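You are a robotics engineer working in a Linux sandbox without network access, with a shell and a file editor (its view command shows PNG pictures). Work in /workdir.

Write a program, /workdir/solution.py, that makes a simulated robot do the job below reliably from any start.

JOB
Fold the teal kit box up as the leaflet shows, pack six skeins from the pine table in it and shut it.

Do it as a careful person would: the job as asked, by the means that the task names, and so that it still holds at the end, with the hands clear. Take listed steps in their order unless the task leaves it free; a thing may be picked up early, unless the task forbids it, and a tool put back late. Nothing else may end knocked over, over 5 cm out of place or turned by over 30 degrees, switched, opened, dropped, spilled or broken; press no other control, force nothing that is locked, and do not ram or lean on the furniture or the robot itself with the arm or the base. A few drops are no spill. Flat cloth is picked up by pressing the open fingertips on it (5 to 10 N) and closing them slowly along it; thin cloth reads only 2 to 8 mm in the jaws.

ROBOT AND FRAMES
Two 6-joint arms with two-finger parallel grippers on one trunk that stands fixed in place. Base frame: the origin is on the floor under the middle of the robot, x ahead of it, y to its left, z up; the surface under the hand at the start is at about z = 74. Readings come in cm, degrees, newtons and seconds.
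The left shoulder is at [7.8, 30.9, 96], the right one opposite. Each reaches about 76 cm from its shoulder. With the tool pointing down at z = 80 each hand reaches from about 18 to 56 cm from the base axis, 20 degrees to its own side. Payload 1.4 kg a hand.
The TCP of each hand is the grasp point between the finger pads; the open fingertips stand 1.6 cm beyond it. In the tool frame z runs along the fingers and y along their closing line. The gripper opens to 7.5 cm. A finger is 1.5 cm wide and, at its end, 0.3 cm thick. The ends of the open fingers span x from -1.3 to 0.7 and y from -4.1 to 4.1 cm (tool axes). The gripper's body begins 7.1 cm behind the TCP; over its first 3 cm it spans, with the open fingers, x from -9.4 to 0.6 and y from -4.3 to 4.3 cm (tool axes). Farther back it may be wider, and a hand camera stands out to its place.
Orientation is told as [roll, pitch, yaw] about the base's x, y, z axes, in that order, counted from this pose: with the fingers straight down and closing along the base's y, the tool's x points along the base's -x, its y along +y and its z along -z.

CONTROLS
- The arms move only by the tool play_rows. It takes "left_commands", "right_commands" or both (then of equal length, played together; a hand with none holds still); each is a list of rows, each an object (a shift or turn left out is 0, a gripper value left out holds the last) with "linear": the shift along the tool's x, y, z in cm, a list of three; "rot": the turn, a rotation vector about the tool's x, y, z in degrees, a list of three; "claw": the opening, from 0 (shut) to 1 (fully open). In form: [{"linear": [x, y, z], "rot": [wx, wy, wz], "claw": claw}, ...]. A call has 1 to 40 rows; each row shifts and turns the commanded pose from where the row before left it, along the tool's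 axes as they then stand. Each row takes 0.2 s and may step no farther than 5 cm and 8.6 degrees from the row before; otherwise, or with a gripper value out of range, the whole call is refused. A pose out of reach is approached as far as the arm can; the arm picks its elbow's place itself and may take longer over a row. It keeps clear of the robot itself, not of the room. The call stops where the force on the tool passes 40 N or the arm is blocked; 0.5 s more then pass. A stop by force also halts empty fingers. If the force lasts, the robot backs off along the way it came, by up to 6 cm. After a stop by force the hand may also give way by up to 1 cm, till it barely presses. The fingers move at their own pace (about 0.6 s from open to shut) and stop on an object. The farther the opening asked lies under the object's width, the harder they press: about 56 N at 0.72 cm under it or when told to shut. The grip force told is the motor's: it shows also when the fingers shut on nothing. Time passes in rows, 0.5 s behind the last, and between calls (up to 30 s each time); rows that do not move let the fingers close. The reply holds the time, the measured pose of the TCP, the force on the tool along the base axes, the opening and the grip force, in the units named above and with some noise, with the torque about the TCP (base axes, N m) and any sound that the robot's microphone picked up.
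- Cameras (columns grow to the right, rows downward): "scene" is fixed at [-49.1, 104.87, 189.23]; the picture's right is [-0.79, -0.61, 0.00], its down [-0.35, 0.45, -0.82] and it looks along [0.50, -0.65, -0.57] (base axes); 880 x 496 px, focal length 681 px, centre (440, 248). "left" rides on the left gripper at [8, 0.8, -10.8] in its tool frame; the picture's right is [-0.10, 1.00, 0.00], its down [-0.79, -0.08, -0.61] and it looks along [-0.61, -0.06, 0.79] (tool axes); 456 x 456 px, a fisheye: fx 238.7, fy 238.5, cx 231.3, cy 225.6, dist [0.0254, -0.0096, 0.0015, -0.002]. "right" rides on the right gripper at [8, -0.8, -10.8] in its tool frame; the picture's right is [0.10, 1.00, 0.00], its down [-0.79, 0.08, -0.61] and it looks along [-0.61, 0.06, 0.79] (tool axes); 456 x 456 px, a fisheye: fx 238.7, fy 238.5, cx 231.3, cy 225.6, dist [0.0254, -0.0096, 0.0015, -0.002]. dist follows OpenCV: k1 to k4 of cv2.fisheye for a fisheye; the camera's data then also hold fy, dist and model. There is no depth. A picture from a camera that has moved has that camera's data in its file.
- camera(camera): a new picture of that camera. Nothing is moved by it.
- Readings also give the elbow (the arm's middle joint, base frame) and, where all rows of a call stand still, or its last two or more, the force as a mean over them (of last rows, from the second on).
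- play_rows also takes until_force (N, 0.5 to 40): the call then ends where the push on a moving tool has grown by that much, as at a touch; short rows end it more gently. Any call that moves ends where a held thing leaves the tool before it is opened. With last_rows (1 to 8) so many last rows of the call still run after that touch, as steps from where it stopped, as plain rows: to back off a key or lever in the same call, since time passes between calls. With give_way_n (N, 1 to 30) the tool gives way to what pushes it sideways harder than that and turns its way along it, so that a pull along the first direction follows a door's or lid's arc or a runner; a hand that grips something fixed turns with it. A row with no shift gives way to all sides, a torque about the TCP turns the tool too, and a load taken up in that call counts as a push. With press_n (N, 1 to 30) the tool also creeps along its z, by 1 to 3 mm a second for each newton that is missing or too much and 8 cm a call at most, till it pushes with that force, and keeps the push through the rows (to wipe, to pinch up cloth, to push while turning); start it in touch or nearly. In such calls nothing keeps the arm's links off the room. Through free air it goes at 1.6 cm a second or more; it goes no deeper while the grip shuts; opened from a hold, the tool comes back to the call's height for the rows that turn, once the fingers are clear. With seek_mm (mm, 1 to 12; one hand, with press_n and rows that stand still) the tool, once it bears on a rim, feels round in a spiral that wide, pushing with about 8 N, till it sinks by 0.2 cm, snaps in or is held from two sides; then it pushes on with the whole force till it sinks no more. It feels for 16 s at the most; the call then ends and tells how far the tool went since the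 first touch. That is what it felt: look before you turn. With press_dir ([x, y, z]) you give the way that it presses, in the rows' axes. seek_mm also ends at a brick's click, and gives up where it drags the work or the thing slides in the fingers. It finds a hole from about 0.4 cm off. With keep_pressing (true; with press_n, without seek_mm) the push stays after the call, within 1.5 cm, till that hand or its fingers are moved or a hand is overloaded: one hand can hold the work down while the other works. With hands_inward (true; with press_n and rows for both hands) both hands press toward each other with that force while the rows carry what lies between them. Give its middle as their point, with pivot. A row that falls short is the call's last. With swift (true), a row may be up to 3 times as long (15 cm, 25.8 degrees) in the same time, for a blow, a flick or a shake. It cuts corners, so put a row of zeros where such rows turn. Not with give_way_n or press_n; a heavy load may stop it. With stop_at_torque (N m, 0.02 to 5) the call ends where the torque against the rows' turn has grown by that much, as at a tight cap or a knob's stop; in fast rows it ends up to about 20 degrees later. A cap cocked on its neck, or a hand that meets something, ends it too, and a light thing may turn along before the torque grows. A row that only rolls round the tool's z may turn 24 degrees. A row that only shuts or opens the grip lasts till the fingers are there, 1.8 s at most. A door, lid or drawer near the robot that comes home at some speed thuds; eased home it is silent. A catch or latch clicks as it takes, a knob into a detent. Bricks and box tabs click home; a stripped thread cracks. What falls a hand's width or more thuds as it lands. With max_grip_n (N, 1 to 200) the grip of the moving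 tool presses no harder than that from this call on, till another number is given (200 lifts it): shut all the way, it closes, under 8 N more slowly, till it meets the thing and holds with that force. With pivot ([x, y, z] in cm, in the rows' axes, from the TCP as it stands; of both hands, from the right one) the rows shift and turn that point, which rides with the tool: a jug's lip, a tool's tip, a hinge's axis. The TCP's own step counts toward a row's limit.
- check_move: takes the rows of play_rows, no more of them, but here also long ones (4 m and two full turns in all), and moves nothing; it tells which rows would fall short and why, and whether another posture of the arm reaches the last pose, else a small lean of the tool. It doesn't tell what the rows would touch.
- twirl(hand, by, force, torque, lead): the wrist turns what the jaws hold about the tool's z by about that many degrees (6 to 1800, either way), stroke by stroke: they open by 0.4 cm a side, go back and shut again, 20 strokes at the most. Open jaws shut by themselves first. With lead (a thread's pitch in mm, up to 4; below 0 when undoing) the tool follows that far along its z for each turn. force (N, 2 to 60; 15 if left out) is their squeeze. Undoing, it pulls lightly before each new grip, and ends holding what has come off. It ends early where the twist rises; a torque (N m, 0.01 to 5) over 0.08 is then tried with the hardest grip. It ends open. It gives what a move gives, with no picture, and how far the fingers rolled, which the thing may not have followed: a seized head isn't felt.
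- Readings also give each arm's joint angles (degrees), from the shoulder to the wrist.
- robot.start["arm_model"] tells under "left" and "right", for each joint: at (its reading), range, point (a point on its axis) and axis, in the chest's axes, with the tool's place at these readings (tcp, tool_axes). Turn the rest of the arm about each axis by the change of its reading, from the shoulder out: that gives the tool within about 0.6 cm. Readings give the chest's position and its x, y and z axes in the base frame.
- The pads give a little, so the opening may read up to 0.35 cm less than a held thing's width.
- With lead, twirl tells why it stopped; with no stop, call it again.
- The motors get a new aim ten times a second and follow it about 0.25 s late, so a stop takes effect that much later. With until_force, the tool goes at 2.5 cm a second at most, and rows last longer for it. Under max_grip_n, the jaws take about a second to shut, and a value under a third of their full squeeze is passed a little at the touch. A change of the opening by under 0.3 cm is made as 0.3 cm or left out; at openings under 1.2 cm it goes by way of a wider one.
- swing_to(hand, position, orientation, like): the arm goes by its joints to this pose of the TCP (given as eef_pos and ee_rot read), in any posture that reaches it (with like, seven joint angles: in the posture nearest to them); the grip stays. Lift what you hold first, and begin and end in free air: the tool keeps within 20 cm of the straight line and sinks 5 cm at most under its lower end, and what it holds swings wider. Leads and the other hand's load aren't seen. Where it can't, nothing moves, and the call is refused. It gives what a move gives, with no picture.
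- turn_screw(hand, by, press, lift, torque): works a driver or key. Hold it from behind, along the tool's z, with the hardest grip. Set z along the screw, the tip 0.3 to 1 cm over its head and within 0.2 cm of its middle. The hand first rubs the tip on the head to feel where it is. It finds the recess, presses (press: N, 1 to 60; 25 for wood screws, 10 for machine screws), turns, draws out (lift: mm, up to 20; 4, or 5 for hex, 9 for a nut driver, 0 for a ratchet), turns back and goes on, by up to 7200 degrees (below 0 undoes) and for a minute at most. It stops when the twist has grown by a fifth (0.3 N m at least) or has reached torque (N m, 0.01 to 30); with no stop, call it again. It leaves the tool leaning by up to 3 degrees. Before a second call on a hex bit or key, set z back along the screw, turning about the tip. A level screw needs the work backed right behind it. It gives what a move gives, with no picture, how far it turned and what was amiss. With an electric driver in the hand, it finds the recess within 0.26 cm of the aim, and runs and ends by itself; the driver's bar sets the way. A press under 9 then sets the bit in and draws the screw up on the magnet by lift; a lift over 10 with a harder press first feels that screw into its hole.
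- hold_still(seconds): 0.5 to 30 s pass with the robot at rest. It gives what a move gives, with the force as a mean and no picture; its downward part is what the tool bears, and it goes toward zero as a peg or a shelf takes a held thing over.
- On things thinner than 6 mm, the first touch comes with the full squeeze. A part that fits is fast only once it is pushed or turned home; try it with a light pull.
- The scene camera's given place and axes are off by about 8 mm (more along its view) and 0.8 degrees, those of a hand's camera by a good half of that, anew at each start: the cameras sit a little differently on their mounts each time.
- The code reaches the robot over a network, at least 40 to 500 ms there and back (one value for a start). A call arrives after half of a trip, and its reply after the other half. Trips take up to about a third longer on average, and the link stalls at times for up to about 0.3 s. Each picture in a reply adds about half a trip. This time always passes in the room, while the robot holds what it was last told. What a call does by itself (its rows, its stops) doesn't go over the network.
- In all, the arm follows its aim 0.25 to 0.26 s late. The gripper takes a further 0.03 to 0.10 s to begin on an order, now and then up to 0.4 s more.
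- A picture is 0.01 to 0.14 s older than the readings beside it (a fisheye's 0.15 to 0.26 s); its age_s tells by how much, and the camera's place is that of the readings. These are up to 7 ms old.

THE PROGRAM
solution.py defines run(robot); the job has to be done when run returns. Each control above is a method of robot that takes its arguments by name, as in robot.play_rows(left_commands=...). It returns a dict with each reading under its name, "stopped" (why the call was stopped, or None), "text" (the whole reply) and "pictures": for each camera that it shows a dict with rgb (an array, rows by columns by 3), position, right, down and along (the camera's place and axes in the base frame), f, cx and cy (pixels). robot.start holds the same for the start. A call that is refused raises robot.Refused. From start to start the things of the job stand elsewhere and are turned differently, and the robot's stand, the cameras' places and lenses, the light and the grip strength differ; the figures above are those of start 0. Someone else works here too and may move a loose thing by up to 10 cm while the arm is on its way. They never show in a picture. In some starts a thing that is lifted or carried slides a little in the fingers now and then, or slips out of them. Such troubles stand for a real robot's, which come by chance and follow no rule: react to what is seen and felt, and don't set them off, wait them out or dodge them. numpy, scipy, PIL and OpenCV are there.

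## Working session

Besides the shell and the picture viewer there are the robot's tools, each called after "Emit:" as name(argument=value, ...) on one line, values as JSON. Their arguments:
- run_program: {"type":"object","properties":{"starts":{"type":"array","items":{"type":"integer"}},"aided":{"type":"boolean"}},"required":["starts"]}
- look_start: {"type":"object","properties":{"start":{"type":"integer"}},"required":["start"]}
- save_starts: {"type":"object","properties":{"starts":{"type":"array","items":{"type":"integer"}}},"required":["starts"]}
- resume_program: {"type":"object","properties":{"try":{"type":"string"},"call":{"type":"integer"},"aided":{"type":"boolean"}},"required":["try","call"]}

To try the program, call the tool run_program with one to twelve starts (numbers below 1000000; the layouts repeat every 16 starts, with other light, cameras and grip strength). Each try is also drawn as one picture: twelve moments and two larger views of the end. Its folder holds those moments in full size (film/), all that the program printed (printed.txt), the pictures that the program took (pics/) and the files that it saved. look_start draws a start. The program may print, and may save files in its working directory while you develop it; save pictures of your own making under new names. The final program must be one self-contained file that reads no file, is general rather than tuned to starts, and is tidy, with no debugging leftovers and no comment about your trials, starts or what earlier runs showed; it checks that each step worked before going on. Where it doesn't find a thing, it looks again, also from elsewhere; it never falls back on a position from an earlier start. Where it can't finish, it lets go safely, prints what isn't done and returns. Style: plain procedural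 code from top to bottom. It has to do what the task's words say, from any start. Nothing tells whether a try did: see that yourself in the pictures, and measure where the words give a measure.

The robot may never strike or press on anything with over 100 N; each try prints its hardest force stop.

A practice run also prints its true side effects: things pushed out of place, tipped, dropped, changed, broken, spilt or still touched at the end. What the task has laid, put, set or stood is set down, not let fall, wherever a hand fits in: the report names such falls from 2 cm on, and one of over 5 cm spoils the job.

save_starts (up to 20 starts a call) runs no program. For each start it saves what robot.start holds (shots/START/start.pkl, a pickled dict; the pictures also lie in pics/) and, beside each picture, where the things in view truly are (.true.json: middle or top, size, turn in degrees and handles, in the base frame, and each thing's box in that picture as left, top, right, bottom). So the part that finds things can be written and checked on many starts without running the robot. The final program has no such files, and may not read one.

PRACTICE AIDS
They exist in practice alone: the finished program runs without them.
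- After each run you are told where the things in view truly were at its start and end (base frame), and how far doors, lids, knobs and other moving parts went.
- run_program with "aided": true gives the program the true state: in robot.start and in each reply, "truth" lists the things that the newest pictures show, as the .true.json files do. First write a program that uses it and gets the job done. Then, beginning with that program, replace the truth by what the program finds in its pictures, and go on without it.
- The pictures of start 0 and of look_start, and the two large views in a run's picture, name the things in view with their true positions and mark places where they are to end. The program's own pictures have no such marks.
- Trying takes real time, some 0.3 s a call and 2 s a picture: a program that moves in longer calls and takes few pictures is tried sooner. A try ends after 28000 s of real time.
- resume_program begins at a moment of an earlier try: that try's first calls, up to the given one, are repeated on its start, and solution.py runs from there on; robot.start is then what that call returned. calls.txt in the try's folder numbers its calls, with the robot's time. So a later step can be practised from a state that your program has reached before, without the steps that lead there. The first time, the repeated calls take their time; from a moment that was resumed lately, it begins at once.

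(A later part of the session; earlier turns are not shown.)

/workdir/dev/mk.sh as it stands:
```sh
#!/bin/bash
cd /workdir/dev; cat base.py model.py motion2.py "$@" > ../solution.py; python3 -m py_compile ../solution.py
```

```bash
cd /workdir && grep -n "tip_back\|raise_lid\|twist_wing\|grab_front\|nip_wing\|twist_flap" dev/e*.py | cut -c1-260; grep -n "tip_back\|raise_lid\|twist_wing\|grab_front\|nip_wing\|twist_flap" runs/04[1-9]*/solution.py runs/05[0-3]*/solution.py 2>/dev/null | grep -v "def " | cut -c1-260; ls runs/042_start7; sed -n 1,60p runs/042_start7/log.txt | cut -c1-220
```

```text
dev/e9.py:4:    unhold(-1); park(-1); go(1, mat(1, [-4, 14, 20], -90, 20, 0, 4)); rebox(); grab_front(1, 7.8, 36, (32, 0, 0))
dev/e9.py:6:    raise_lid(-1, 44); twist_wing(-1, 110); let_wing(-1, 110); go(-1, mat(-1, [8, 16, 22], -90, 20, 60, 4)); rebox(); mark('wing60')
dev/e9.py:7:    nip_wing(-1, 44, 1.7); rebox(); mark('wingR')
dev/e9.py:8:    twist_flap(-1, 135, way=-180); rebox(); mark('flap')
runs/041_start7/solution.py:595:    grab_front(-1, to=(36.5, 0, 0)); back_ear(1); unhold(-1); park(-1); rebox()
runs/041_start7/solution.py:596:    grab_front(1); back_ear(-1); unhold(1); park(-1); rebox(); shot('right'); mark('bears')
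runs/042_start7/solution.py:628:    tip_back(1, (31, 0, 0)); rebox(); park(1); mark('tipped2')
runs/042_start7/solution.py:629:    grab_front(-1, to=(33, 0, 0)); raise_lid(1); mark('raised')
runs/042_start7/solution.py:630:    twist_wing(1, 105); mark('twisted')
runs/043_start7/solution.py:628:    grab_front(-1, to=(32, 0, 0)); raise_lid(1, 24); mark('raised')
runs/043_start7/solution.py:629:    twist_wing(1, 105); mark('twisted')
runs/044_start7/solution.py:657:    nip_wing(1, S['ang'].get('back', 48) if not S.get('dry') else 48); mark('wingL')
runs/045_start7/solution.py:675:    let_wing(1); go(1, mat(1, [8, 16, 22], -90, 20, 60, 4)); unhold(-1); rebox(); grab_front(-1, 7.8, 36); mark('wing60')
runs/045_start7/solution.py:676:    nip_wing(1); mark('wingL')
runs/046_start7/solution.py:695:    unhold(-1); park(-1); go(1, mat(1, [-4, 14, 20], -90, 20, 0, 4)); rebox(); grab_front(1, 7.8, 36, (32, 0, 0))
runs/046_start7/solution.py:697:    raise_lid(-1, 44); twist_wing(-1, 110); let_wing(-1, 110); go(-1, mat(-1, [8, 16, 22], -90, 20, 60, 4))
runs/046_start7/solution.py:698:    nip_wing(-1, 44, 1.7); mark('wingR')
runs/046_start7/solution.py:699:    twist_flap(-1); mark('flap')
runs/047_start7/solution.py:741:    unhold(-1); park(-1); go(1, mat(1, [-4, 14, 20], -90, 20, 0, 4)); rebox(); grab_front(1, 7.8, 36, (32, 0, 0))
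runs/047_start7/solution.py:743:    raise_lid(-1, 44); twist_wing(-1, 110); let_wing(-1, 110); go(-1, mat(-1, [8, 16, 22], -90, 20, 60, 4)); rebox(); mark('wing60')
runs/047_start7/solution.py:744:    nip_wing(-1, 44, 1.7); rebox(); mark('wingR')
runs/047_start7/solution.py:745:    twist_flap(-1, 135, way=-180); rebox(); mark('flap')
runs/051_start7/solution.py:775:    twist_flap(-1, 95, way=-165); rebox(); mark('flap55')
calls.txt
film
film.png
log.txt
pics
printed.txt
shots.pkl
solution.py
state_raised.pkl
state_tipped2.pkl
state_twisted.pkl
resumed /workdir/runs/041_start7/state_bears.pkl
135 pinch l 2.65 9.63 2.21 F0.3 -0.1 -0.2 o0.2 box 36.8 0.1 74.2 -1.0 0 | bearL=88 fearL=90 front=90 inner=99 rim=80 sideL=91
136 top l 8.72 9.71 4.62 F-2.4 -0.7 -4.3 o0.2 box 36.8 0.0 80.0 0.0 56 | back=56 bearL=88 fearL=90 front=90 inner=99 rim=80 sideL=91
137 top l 8.72 9.70 4.61 F-2.4 -0.6 -4.3 o0.2 box 36.8 0.0 80.0 0.0 56 | back=56 bearL=88 fearL=90 front=90 inner=99 rim=80 sideL=91
140 down l 2.21 9.77 2.34 F1.9 -0.4 -2.1 o0.2 box 36.5 0.4 74.3 -1.0 0 | back=25 bearL=88 bearR=87 fearL=90 front=90 inner=99 rim=80 sideL=91
142 free l 1.92 9.68 10.05 F0.5 -0.1 -0.5 o4.0 box 36.5 0.4 74.1 -1.0 0 | back=24 bearL=88 bearR=87 fearL=90 front=90 inner=99 rim=80 sideL=91
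MARK tipped2 call 144 time 305.9
149 grab r -6.63 -7.28 2.44 F-0.1 -0.1 -3.2 o0.9 box 33.2 -0.2 74.2 0.0 0 | back=24 bearR=87 fearL=90 front=90 inner=100 rim=80 sideL=91 sideR=91
152 edge l 19.00 11.52 7.27 F-0.2 -0.2 0.0 o6.1 box 33.1 -0.2 74.2 0.0 0 | bearL=88 bearR=87 front=90 inner=100 rim=80 sideR=91
153 45 l 17.11 11.59 9.01 F0.0 -0.4 -0.2 o4.0 box 33.1 -0.3 74.2 0.0 0 | bearL=88 bearR=87 front=90 inner=100 rim=80 sideR=91
154 60 l 13.61 11.60 11.67 F-0.1 -0.1 -0.1 o4.0 box 33.1 -0.3 74.2 0.0 0 | bearL=88 bearR=87 front=90 inner=100 rim=80 sideL=91 sideR=91
155 75 l 9.60 11.95 12.87 F0.3 -1.1 -1.9 o4.0 box 33.1 -0.3 74.2 0.0 0 | bearL=88 bearR=87 front=90 inner=100 rim=80 sideL=91 sideR=91
156 92 l 4.82 11.90 13.65 F0.5 -1.2 -2.1 o4.0 box 33.1 -0.3 74.2 0.0 0 | back=24 bearL=88 bearR=87 front=90 inner=100 rim=80 sideL=91 sideR=91
157 up l 4.80 11.89 13.65 F0.4 -1.1 -1.9 o4.0 box 33.1 -0.3 74.2 0.0 0 | back=24 bearL=88 bearR=87 front=90 inner=100 rim=80 sideL=91 sideR=91
MARK raised call 158 time 332.6
160 pinch l 6.79 12.33 13.90 F0.3 -0.4 0.0 o0.0 box 33.1 -0.3 74.2 0.0 0 | bearL=88 bearR=87 front=90 inner=100 rim=80 sideL=91 sideR=91
162 top l 6.48 8.50 14.12 F0.3 -0.0 -0.5 o0.0 box 33.0 -0.3 74.2 0.0 0 | bearL=88 bearR=87 front=90 inner=100 rim=80 sideL=91 sideR=91
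164 rest l 9.70 10.84 13.81 F-0.1 -0.1 0.2 o0.0 box 33.0 -0.3 74.2 0.0 0 | bearL=88 bearR=87 front=90 inner=100 rim=80 sideL=91 sideR=91
MARK twisted call 164 time 348.9
```

```bash
cd /workdir; ls src dev x; wc -l src/*.py; cat mk.sh exp.sh
```

```text
dev:
base.py
calfit.py
coll.py
dry.py
e0.py
e1.py
e10.py
e11.py
e12.py
e2.py
e3.py
e4.py
e5.py
e6.py
e7.py
e8.py
e9.py
edges.py
f1.py
f2.py
f3.py
f4.py
f5.py
f6.py
fitflat.py
geo.py
kfit.py
last.sh
log.txt
mk.sh
model.py
motion0.py
motion1.py
motion2.py
plan.py
prof.py
relook.py
shots.pkl
show.py
state_front.pkl
state_half.pkl
state_rolled.pkl
tips.py
v.sh
view.py

src:
a_geometry.py
b_card.py
c_vision.py
d_motion.py
dev.py
e_seeing.py
f_space.py
g_walls.py
t_cal.py
t_cal2.py
t_cal3.py
t_cal4.py
t_cal5.py
t_flat.py
t_map.py
t_map2.py
z_run.py

x:
maps.py
plat.py
  140 src/a_geometry.py
  107 src/b_card.py
  181 src/c_vision.py
  187 src/d_motion.py
  119 src/dev.py
  139 src/e_seeing.py
  176 src/f_space.py
  120 src/g_walls.py
   39 src/t_cal.py
   32 src/t_cal2.py
   45 src/t_cal3.py
   11 src/t_cal4.py
   43 src/t_cal5.py
   24 src/t_flat.py
   12 src/t_map.py
   28 src/t_map2.py
   46 src/z_run.py
 1449 total
#!/bin/bash
# mk.sh [dev [UNTIL]] : build solution.py from src
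cd /workdir; cat src/[a-z]_*.py > /tmp/all.py 2>/dev/null
cat $(ls src/[a-su-z]_*.py) > solution.py
if [ "$1" = dev ]; then cat src/dev.py >> solution.py; echo "UNTIL = '$2'" >> solution.py; fi
python3 -m py_compile solution.py && wc -l solution.py
#!/bin/bash
# exp.sh FILE : dev build with FILE appended (its run() overrides)
cd /workdir; ./mk.sh dev >/dev/null; cat $1 >> solution.py; python3 -m py_compile solution.py && wc -l solution.py
```

```bash
cd /workdir; cat src/a_geometry.py src/b_card.py src/d_motion.py
```

```text
"""Fold the teal kit box as its leaflet shows, pack six skeins in it and shut it.

Lengths are in cm, angles in degrees and forces in N. A hand is named by its side s: 1 is the left one, -1 the right one.
Box axes: the origin is on the table under the middle of the floor panel, x runs toward the lid and y to the left.
"""
from types import SimpleNamespace

import cv2
import numpy as np
from scipy.ndimage import binary_fill_holes, distance_transform_edt, label, map_coordinates
from scipy.optimize import least_squares
from scipy.spatial.transform import Rotation

TABLE = 74.0
HAND = {1: 'left', -1: 'right'}
X, Y, Z = np.eye(3)

S = SimpleNamespace()   # what the program knows of the robot and of the box; begin() fills it


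class GiveUp(Exception):
    """The job can't go on; the text tells why."""


class Mishap(Exception):
    """A step has gone wrong in a way that another try may mend."""


# ------------------------------------------------------------------ frames

def sind(a):
    return np.sin(np.radians(a))


def cosd(a):
    return np.cos(np.radians(a))


def unit(v):
    return v / np.maximum(np.linalg.norm(v, axis=-1, keepdims=True), 1e-9)


def rot(vector):
    """The matrix of a rotation vector."""
    return cv2.Rodrigues(np.radians(np.array(vector, float)))[0]


def rotvec(R):
    return Rotation.from_matrix(R).as_rotvec(degrees=True)


def frame(R=np.eye(3), p=(0, 0, 0)):
    T = np.eye(4)
    T[:3, :3], T[:3, 3] = R, p
    return T


def nudge(v):
    """The frame of a shift v[:3] and a turn v[3:]."""
    return frame(rot(v[3:6]), v[:3])


def hinge(vector, point):
    """The frame of a turn about a point."""
    R = rot(vector)
    return frame(R, point - R @ point)


def on_table(x, y, heading=0.):
    return frame(rot(Z * heading), [x, y, TABLE])


def heading_of(T):
    return np.degrees(np.arctan2(T[1, 0], T[0, 0]))


def inv(T):
    return frame(T[:3, :3].T, -T[:3, :3].T @ T[:3, 3])


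def apply(T, points):
    return np.asarray(points, float) @ T[:3, :3].T + T[:3, 3]


def blend(A, B, share):
    turn = rotvec(A[:3, :3].T @ B[:3, :3])
    return frame(A[:3, :3] @ rot(turn * share), A[:3, 3] + (B[:3, 3] - A[:3, 3]) * share)


# ------------------------------------------------------------------ arms

DOWN = np.diag([-1., 1., -1.])
TIP = frame(p=[0, 0, 1.6])          # from the TCP to the point between the fingertips
JOINTS = [0, 1, 3, 4, 5, 6]         # the readings that are real joints
STRAIGHTEST = 30                    # the elbow is kept bent, for near full stretch the arm is unsteady


def arm_model(start, s):
    model = start['arm_model'][HAND[s]]
    chest = frame(np.array(start['chest axes']).T, start['chest position'])
    tool = frame(Rotation.from_matrix(np.array(model['tool_axes']).T).as_matrix(), model['tcp'])
    limits = np.array(model['range'], float)[JOINTS]
    limits[2, 0] = STRAIGHTEST
    return SimpleNamespace(at=np.array(model['at'])[JOINTS], range=limits, tool=chest @ tool,
                           point=apply(chest, np.array(model['point'])[JOINTS]),
                           axis=unit(np.array(model['axis'])[JOINTS] @ chest[:3, :3].T))


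def chain(s, q):
    """The pose of the TCP at these joint angles, and a point on each joint's axis, and the axes."""
    arm, T, points, axes = S.arm[s], np.eye(4), [], []
    for axis, point, angle in zip(arm.axis, arm.point, q - arm.at):
        points.append(apply(T, point))
        axes.append(T[:3, :3] @ axis)
        T = T @ hinge(axis * angle, point)
    return T @ arm.tool, np.array(points), np.array(axes)


def joints_for(s, goal):
    """The joint angles for a pose of the TCP, whatever the joints' ranges; the elbow is straight if it is too far."""
    def flat(v):
        return complex(v[2], v[0])

    T0, p, a = S.straight[s]
    wrist0 = np.array([p[4, 0], p[5, 1], p[5, 2]])
    wrist = apply(goal @ inv(T0), wrist0) - p[0]
    turn = np.degrees(np.arctan2(wrist[1], wrist[0]))
    pitch, yaw, roll = Rotation.from_matrix(rot(-Z * turn) @ goal[:3, :3] @ T0[:3, :3].T).as_euler('YZX', degrees=True)
    upper, fore = flat(p[2] - p[1]), flat(p[3] - p[2])
    span = complex(wrist[2], np.hypot(*wrist[:2])) - flat(p[1] - p[0]) - flat(wrist0 - p[3]) * np.exp(1j * np.radians(pitch))
    cosine = (abs(span) ** 2 - abs(upper) ** 2 - abs(fore) ** 2) / (2 * abs(upper) * abs(fore))
    bend = np.arccos(np.clip(cosine, -1, 1)) - np.angle(fore / upper)
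    lean, bend = np.degrees([np.angle(span / (upper + fore * np.exp(1j * bend))), bend])
    return np.array([turn * a[0, 2], lean, 90 + bend, pitch - lean - bend, 90 + yaw * a[4, 2], roll * a[5, 0]])


def read_pose(reply, s):
    turn = Rotation.from_euler('xyz', reply[HAND[s] + '_ee_rot'], degrees=True).as_matrix()
    return frame(turn @ DOWN, reply[HAND[s] + '_eef_pos'])


# ------------------------------------------------------------------ the card

CARD = 0.25


def panel_table():
    """For each panel: its parent, a point on its crease, the way from the crease into it, and its outline when flat."""
    def whole(*half):
        return list(half) + [(x, -y) for x, y in half[::-1]]

    table = {'floor': (None, None, None, whole((-6.9, 9.65), (6.9, 9.65))),
             'front': ('floor', (-6.9, 0), (-1, 0), whole((-11.6, 9.65), (-6.9, 9.65))),
             'rim': ('front', (-11.6, 0), (-1, 0), whole((-12.3, 9.35), (-11.6, 9.35))),
             'inner': ('rim', (-12.3, 0), (-1, 0), whole((-16.75, 3.65), (-17, 3.8), (-17, 6.8), (-16.75, 6.95), (-16.75, 9.2), (-12.3, 9.35))),
             'back': ('floor', (6.9, 0), (1, 0), whole((6.9, 9.65), (11.6, 9.65))),
             'lid': ('back', (11.6, 0), (1, 0), whole((11.6, 9.3), (24.4, 9.3))),
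             'flap': ('lid', (24.4, 0), (1, 0), whole((24.4, 8.7), (28.2, 7.6)))}
    for s in HAND:
        for name, parent, at, way, outline in (
                ('side', 'floor', (0, 9.65), (0, 1), [(-6.55, 14.35), (6.55, 14.35), (6.55, 9.65), (-6.55, 9.65)]),
                ('front ear', ('side', s), (-6.55, 0), (-1, 0), [(-12.4, 13.2), (-10.8, 14.2), (-6.55, 14.2), (-6.55, 9.95), (-12.4, 9.95)]),
                ('back ear', ('side', s), (6.55, 0), (1, 0), [(6.55, 14.2), (10.3, 14.2), (11.9, 13.2), (11.9, 9.95), (6.55, 9.95)]),
                ('wing', 'lid', (0, 9.3), (0, 1), [(12.3, 9.3), (12.3, 9.8), (13.6, 11.4), (16.4, 13.1), (22.3, 13.1), (23.8, 9.7), (23.8, 9.3)])):
            table[name, s] = (parent, (at[0], s * at[1]), (way[0], s * way[1]), [(x, s * y) for x, y in outline][::s])
    return table


PANELS = panel_table()
INDEX = {name: k for k, name in enumerate(PANELS)}


def cell(points):
    """Row and column of points of the flat blank in BLANK."""
    return tuple(np.clip(np.rint((np.moveaxis(np.asarray(points)[..., :2], -1, 0) + 32) * 20), 0, 1279).astype(int))


def draw_blank():
    """A map of the flat blank that holds each panel's index, and -1 off the card."""
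    blank = np.full((1280, 1280), -1, np.int16)
    for name, panel in PANELS.items():
        cv2.fillPoly(blank, [np.column_stack(cell(panel[3])[::-1]).astype(np.int32)], INDEX[name])
    return blank


BLANK = draw_blank()


def sample_edges():
    """Points along the panels' outlines: their panel, place, outward normal, and whether the card is cut there."""
    rows = []
    for name, panel in PANELS.items():
        outline = np.array(panel[3])
        for a, b in zip(outline, np.roll(outline, -1, 0)):
            length = np.linalg.norm(b - a)
            normal = np.array([a[1] - b[1], b[0] - a[0]]) / length
            count = int(length / .7) if length > 1 else 0
            rows += [[INDEX[name], *(a + (b - a) * (k + .7) / (count + .4)), 0, *normal, 0] for k in range(count)]
    rows = np.array(rows)
    return SimpleNamespace(panel=rows[:, 0].astype(int), point=rows[:, 1:4], normal=rows[:, 4:7],
                           cut=BLANK[cell(rows[:, 1:4] + .12 * rows[:, 4:7])] < 0)


def sample_faces():
    """Points spread over the panels."""
    grid = np.array([(x, y, CARD / 2) for x in np.arange(-16, 28, 1.35) for y in np.linspace(-13.4, 13.4, 19)])
    grid = grid[BLANK[cell(grid)] >= 0]
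    return SimpleNamespace(panel=BLANK[cell(grid)], point=grid)


EDGES, FACES = sample_edges(), sample_faces()


def panel_frames(angles):
    """For each panel the frame that takes points of the flat blank to where they are with the creases at these angles."""
    frames = [np.eye(4)]
    for name, (parent, at, way, _) in list(PANELS.items())[1:]:
        fold = hinge(np.array([way[1], -way[0], 0]) * angles.get(name, 0), np.array([*at, CARD / 2]))
        frames.append(frames[INDEX[parent]] @ fold)
    return np.array(frames)


def placed(frames, panels, points, shift=1):
    """Where points of the flat blank (or directions, with shift 0) are on the folded card."""
    return np.einsum('nij,nj->ni', frames[panels, :3, :3], points) + shift * frames[panels, :3, 3]


def carried_by(crease):
    """The indices of the panels that turn with a crease."""
    names = [crease]
    for name, panel in PANELS.items():
        if panel[0] in names:
            names.append(name)
    return [INDEX[name] for name in names]


def card_distance(frames, eye, targets, own=None):
    """How far from the eye the rays toward the targets meet the card, apart from each target's own panel."""
    starts = np.einsum('pji,pj->pi', frames[:, :3, :3], eye - frames[:, :3, 3])
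    ways = np.einsum('pji,nj->npi', frames[:, :3, :3], unit(targets - eye))
    far = (CARD / 2 - starts[:, 2]) / (ways[..., 2] + 1e-9)
    panels = np.arange(len(frames))
    hit = (far > 0) & (BLANK[cell(starts + ways * far[..., None])] == panels)
    if own is not None:
        hit &= own[:, None] != panels
    return np.where(hit, far, np.inf).min(1)

# ------------------------------------------------------------------ moving the hands

STIFF = np.array([80., 80, 80, 10, 10, 10])         # of the joints, in N m for each radian
DRAG = np.array([.2, .68, .42, .28, .32, .3])       # how far friction keeps a moving joint behind its command
PLAY = np.array([.16, .11, .05, .04, .08, .06])     # how far a link trails its motor
SAG = np.array([0, -.2, .17, -.13, 0, 0])           # what the arm's weight adds to the lag
OPEN = 7.5


def waypoint(s, R, point, gap=0., finger=0, push=(0, 0, 0), axes=None):
    """A goal for a hand, told for the left hand and mirrored for the right one, in box axes unless others are given.

    The tool is turned as R with its jaws gap apart. The fingertip on the side `finger` of the tool's y (0: the point between
    the tips) is at `point`, and is to press with the force `push` on what it meets there.
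    """
    axes, mirror, side = S.box if axes is None else axes, np.array([1, s, 1]), s * finger * gap / 2
    pose = axes @ frame(R * np.outer(mirror, mirror), mirror * point) @ frame(p=-Y * side)
    return SimpleNamespace(pose=pose, gap=gap, side=side, push=axes[:3, :3] @ (mirror * push))


def stance(head=0., lean=0., spin=0., tilt=0.):
    """The tool's turn: its fingers lean from straight down toward the heading `head`, spun about themselves and tilted along the pads."""
    return rot(Z * head) @ rot(-Y * lean) @ rot(Z * spin) @ DOWN @ rot(Y * tilt)


def between(a, b, share):
    return SimpleNamespace(pose=blend(a.pose, b.pose, share), gap=a.gap + (b.gap - a.gap) * share,
                           side=a.side + (b.side - a.side) * share, push=a.push + (b.push - a.push) * share)


def true_joints(s, reply=None, hand=None):
    hand = hand or S.hand[s]
    return joints_for(s, read_pose(reply or S.reply, s)) + hand.offset - PLAY * np.clip(hand.way, -1, 1)


def true_pose(s):
    return frame(p=S.hand[s].shift) @ chain(s, true_joints(s))[0]


def fingertip(s):
    """Where the fingertip that the hand's last waypoint named has got to, in the box axes of the left hand."""
    return apply(inv(S.box) @ true_pose(s) @ TIP, Y * S.hand[s].goal.side) * [1, s, 1]


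def opening(s):
    return S.reply[HAND[s] + '_opening']


def joints_at(s, pose):
    """The true joint angles for a pose of the fingertips; at the end of a joint's range, their place counts before their turn."""
    hand = S.hand[s]
    wish = goal = frame(p=-hand.shift) @ pose
    for _ in range(5):
        q = np.clip(joints_for(s, wish @ inv(TIP)), *(S.arm[s].range + [1.5, -1.5]).T + hand.offset)
        miss = goal[:3, 3] - (chain(s, q)[0] @ TIP)[:3, 3]
        if np.linalg.norm(miss) < .05:
            break
        wish = frame(p=miss) @ wish
    return q


def command_for(s, goal):
    """The pose to command for a waypoint, with allowance for the arm's errors, its friction and its give under the push."""
    hand, q = S.hand[s], joints_at(s, goal.pose)
    hand.way = np.clip(hand.way + 3 * (q - hand.joints) / DRAG, np.minimum(hand.way, -1), np.maximum(hand.way, 1))
    hand.joints = q
    _, points, axes = chain(s, q)
    torque = np.cross(axes, apply(goal.pose, Y * goal.side) - hand.shift - points) @ goal.push / 100
    motor = q - hand.offset + SAG + DRAG * hand.way + PLAY * np.clip(hand.way, -1, 1) + np.degrees(torque / STIFF)
    return chain(s, np.clip(motor, *(S.arm[s].range + [.5, -.5]).T))[0]


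def start_afresh(s):
    """Go on from where the hand is measured to be."""
    hand = S.hand[s]
    hand.sent, hand.joints = read_pose(S.reply, s), true_joints(s)
    hand.goal = SimpleNamespace(pose=true_pose(s) @ TIP, gap=hand.goal.gap, side=0., push=np.zeros(3))


def call(control, **arguments):
    S.reply = getattr(S.robot, control)(**arguments)
    S.clicks += S.reply['text'].count('click')
    return S.reply


def play(paths, carrying=False):
    """Run the hands through their lists of waypoints, which are equally long, with a row or more for each."""
    while min(map(len, paths.values())):
        rows, reached, before = {s: [] for s in paths}, [], {s: S.hand[s].goal for s in HAND}
        for k, goals in enumerate(zip(*paths.values())):
            if len(reached) > 34:
                break
            commands = {s: command_for(s, goal) for s, goal in zip(paths, goals)}
            steps = {s: inv(S.hand[s].sent) @ commands[s] for s in paths}
            count = 1 + int(max(max(np.linalg.norm(rotvec(D[:3, :3])) / 8.4, np.linalg.norm(D[:3, 3]) / 4.8) for D in steps.values()))
            for s, goal in zip(paths, goals):
                for n in range(count):
                    D = inv(blend(np.eye(4), steps[s], n / count)) @ blend(np.eye(4), steps[s], (n + 1) / count)
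                    rows[s].append({'linear': D[:3, 3].tolist(), 'rot': rotvec(D[:3, :3]).tolist(), 'claw': min(goal.gap / OPEN, 1.)})
                S.hand[s].sent, S.hand[s].goal = commands[s], goal
            reached += [k + 1] * count
        reply = call('play_rows', **{HAND[s] + '_commands': rows[s] for s in paths})
        stop, done = reply['stopped'] or '', reached[-1]
        for s in HAND:
            if stop or HAND[s] + ' hand out of reach' in reply['text']:
                start_afresh(s)
        if 'held thing' in stop and not carrying:
            # Card that the jaws only brush counts as a held thing, so both hands take up their ways again.
            done = reached[int(stop.split('row ')[1].split()[0]) - 1] - 1
            paths = {s: paths.get(s) or [before[s]] * max(map(len, paths.values())) for s in HAND}
        elif stop or 'hand out of reach' in reply['text']:
            raise Mishap(stop or 'a hand fell short')
        paths = {s: path[done:] for s, path in paths.items()}


def move(routes, speed=15., carrying=False):
    """Move hands in straight lines through equally many waypoints, at up to `speed` cm a second."""
    paths, last = {s: [] for s in routes}, [S.hand[s].goal for s in routes]
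    for goals in zip(*routes.values()):
        count = 1 + int(max(max(np.linalg.norm(a.pose[:3, 3] - b.pose[:3, 3]) / (.2 * speed), abs(a.gap - b.gap) / 2.5,
                                np.linalg.norm(rotvec(a.pose[:3, :3].T @ b.pose[:3, :3])) / min(7.5, .8 * speed),
                                np.linalg.norm(a.push - b.push) / 5) for a, b in zip(last, goals)))
        for s, a, b in zip(routes, last, goals):
            paths[s] += [between(a, b, (n + 1) / count) for n in range(count)]
        last = goals
    play(paths, carrying)


def go(s, *goals, speed=15., carrying=False):
    move({s: goals}, speed, carrying)


def travel(s, goal, speed=25., carrying=False):
    """Move through free air in a straight line, turning the wrist the way round that its joints allow."""
    start = S.hand[s].goal
    first, last = joints_at(s, start.pose), joints_at(s, goal.pose)
    route = [between(start, goal, share) for share in (1 / 3, 2 / 3)]
    for k, step in enumerate(route):
        step.pose[:3, :3] = chain(s, first + (last - first) * (k + 1) / 3)[0][:3, :3]
    go(s, *route, goal, goal, speed=speed, carrying=carrying)


def settle(s, tolerance=.15):
    """Bring a free hand closer to its waypoint than friction has left it."""
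    hand = S.hand[s]
    for _ in range(3):
        if np.linalg.norm((true_pose(s) @ TIP - hand.goal.pose)[:3, 3]) < tolerance:
            return
        miss = hand.joints - true_joints(s)
        give = joints_for(s, hand.sent) - joints_for(s, read_pose(S.reply, s)) - SAG
        hand.way = np.where(np.abs(miss) > .08, np.sign(miss) * np.clip(np.sign(miss) * give / DRAG, 1, 3), hand.way)
        play({s: [hand.goal]})


def grip(s, gap=0., force=200):
    """Set the jaws and wait for them; they press with `force` at the most."""
    goal = S.hand[s].goal
    S.hand[s].goal = SimpleNamespace(**{**vars(goal), 'gap': gap})
    if call('play_rows', **{HAND[s] + '_commands': [{'claw': gap / OPEN}]}, max_grip_n=force)['stopped']:
        goals = {side: [S.hand[side].goal] for side in HAND}
        for side in HAND:
            start_afresh(side)
        move(goals)


def wait(seconds):
    call('hold_still', seconds=seconds)


def rise(s, height, gap=None):
    """Stop pressing and go straight up till the fingertips are this high over the table."""
    goal = S.hand[s].goal
    lift = Z * max(0, TABLE + height - goal.pose[2, 3])
    go(s, *[SimpleNamespace(pose=frame(p=way) @ goal.pose, gap=goal.gap if gap is None else gap, side=0., push=np.zeros(3))
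            for way in (0 * lift, lift)])


MIDDLE = on_table(39, 0)


def home(s):
    travel(s, waypoint(s, stance(-90, 0, 60), [-7, 27, 19], OPEN, axes=MIDDLE))
    sent = S.hand[s].sent       # rows are steps, and one that fell a little short isn't told; this sets the command outright
    call('swing_to', hand=HAND[s], position=sent[:3, 3].tolist(),
         orientation=Rotation.from_matrix(sent[:3, :3] @ DOWN).as_euler('xyz', degrees=True).tolist())
```

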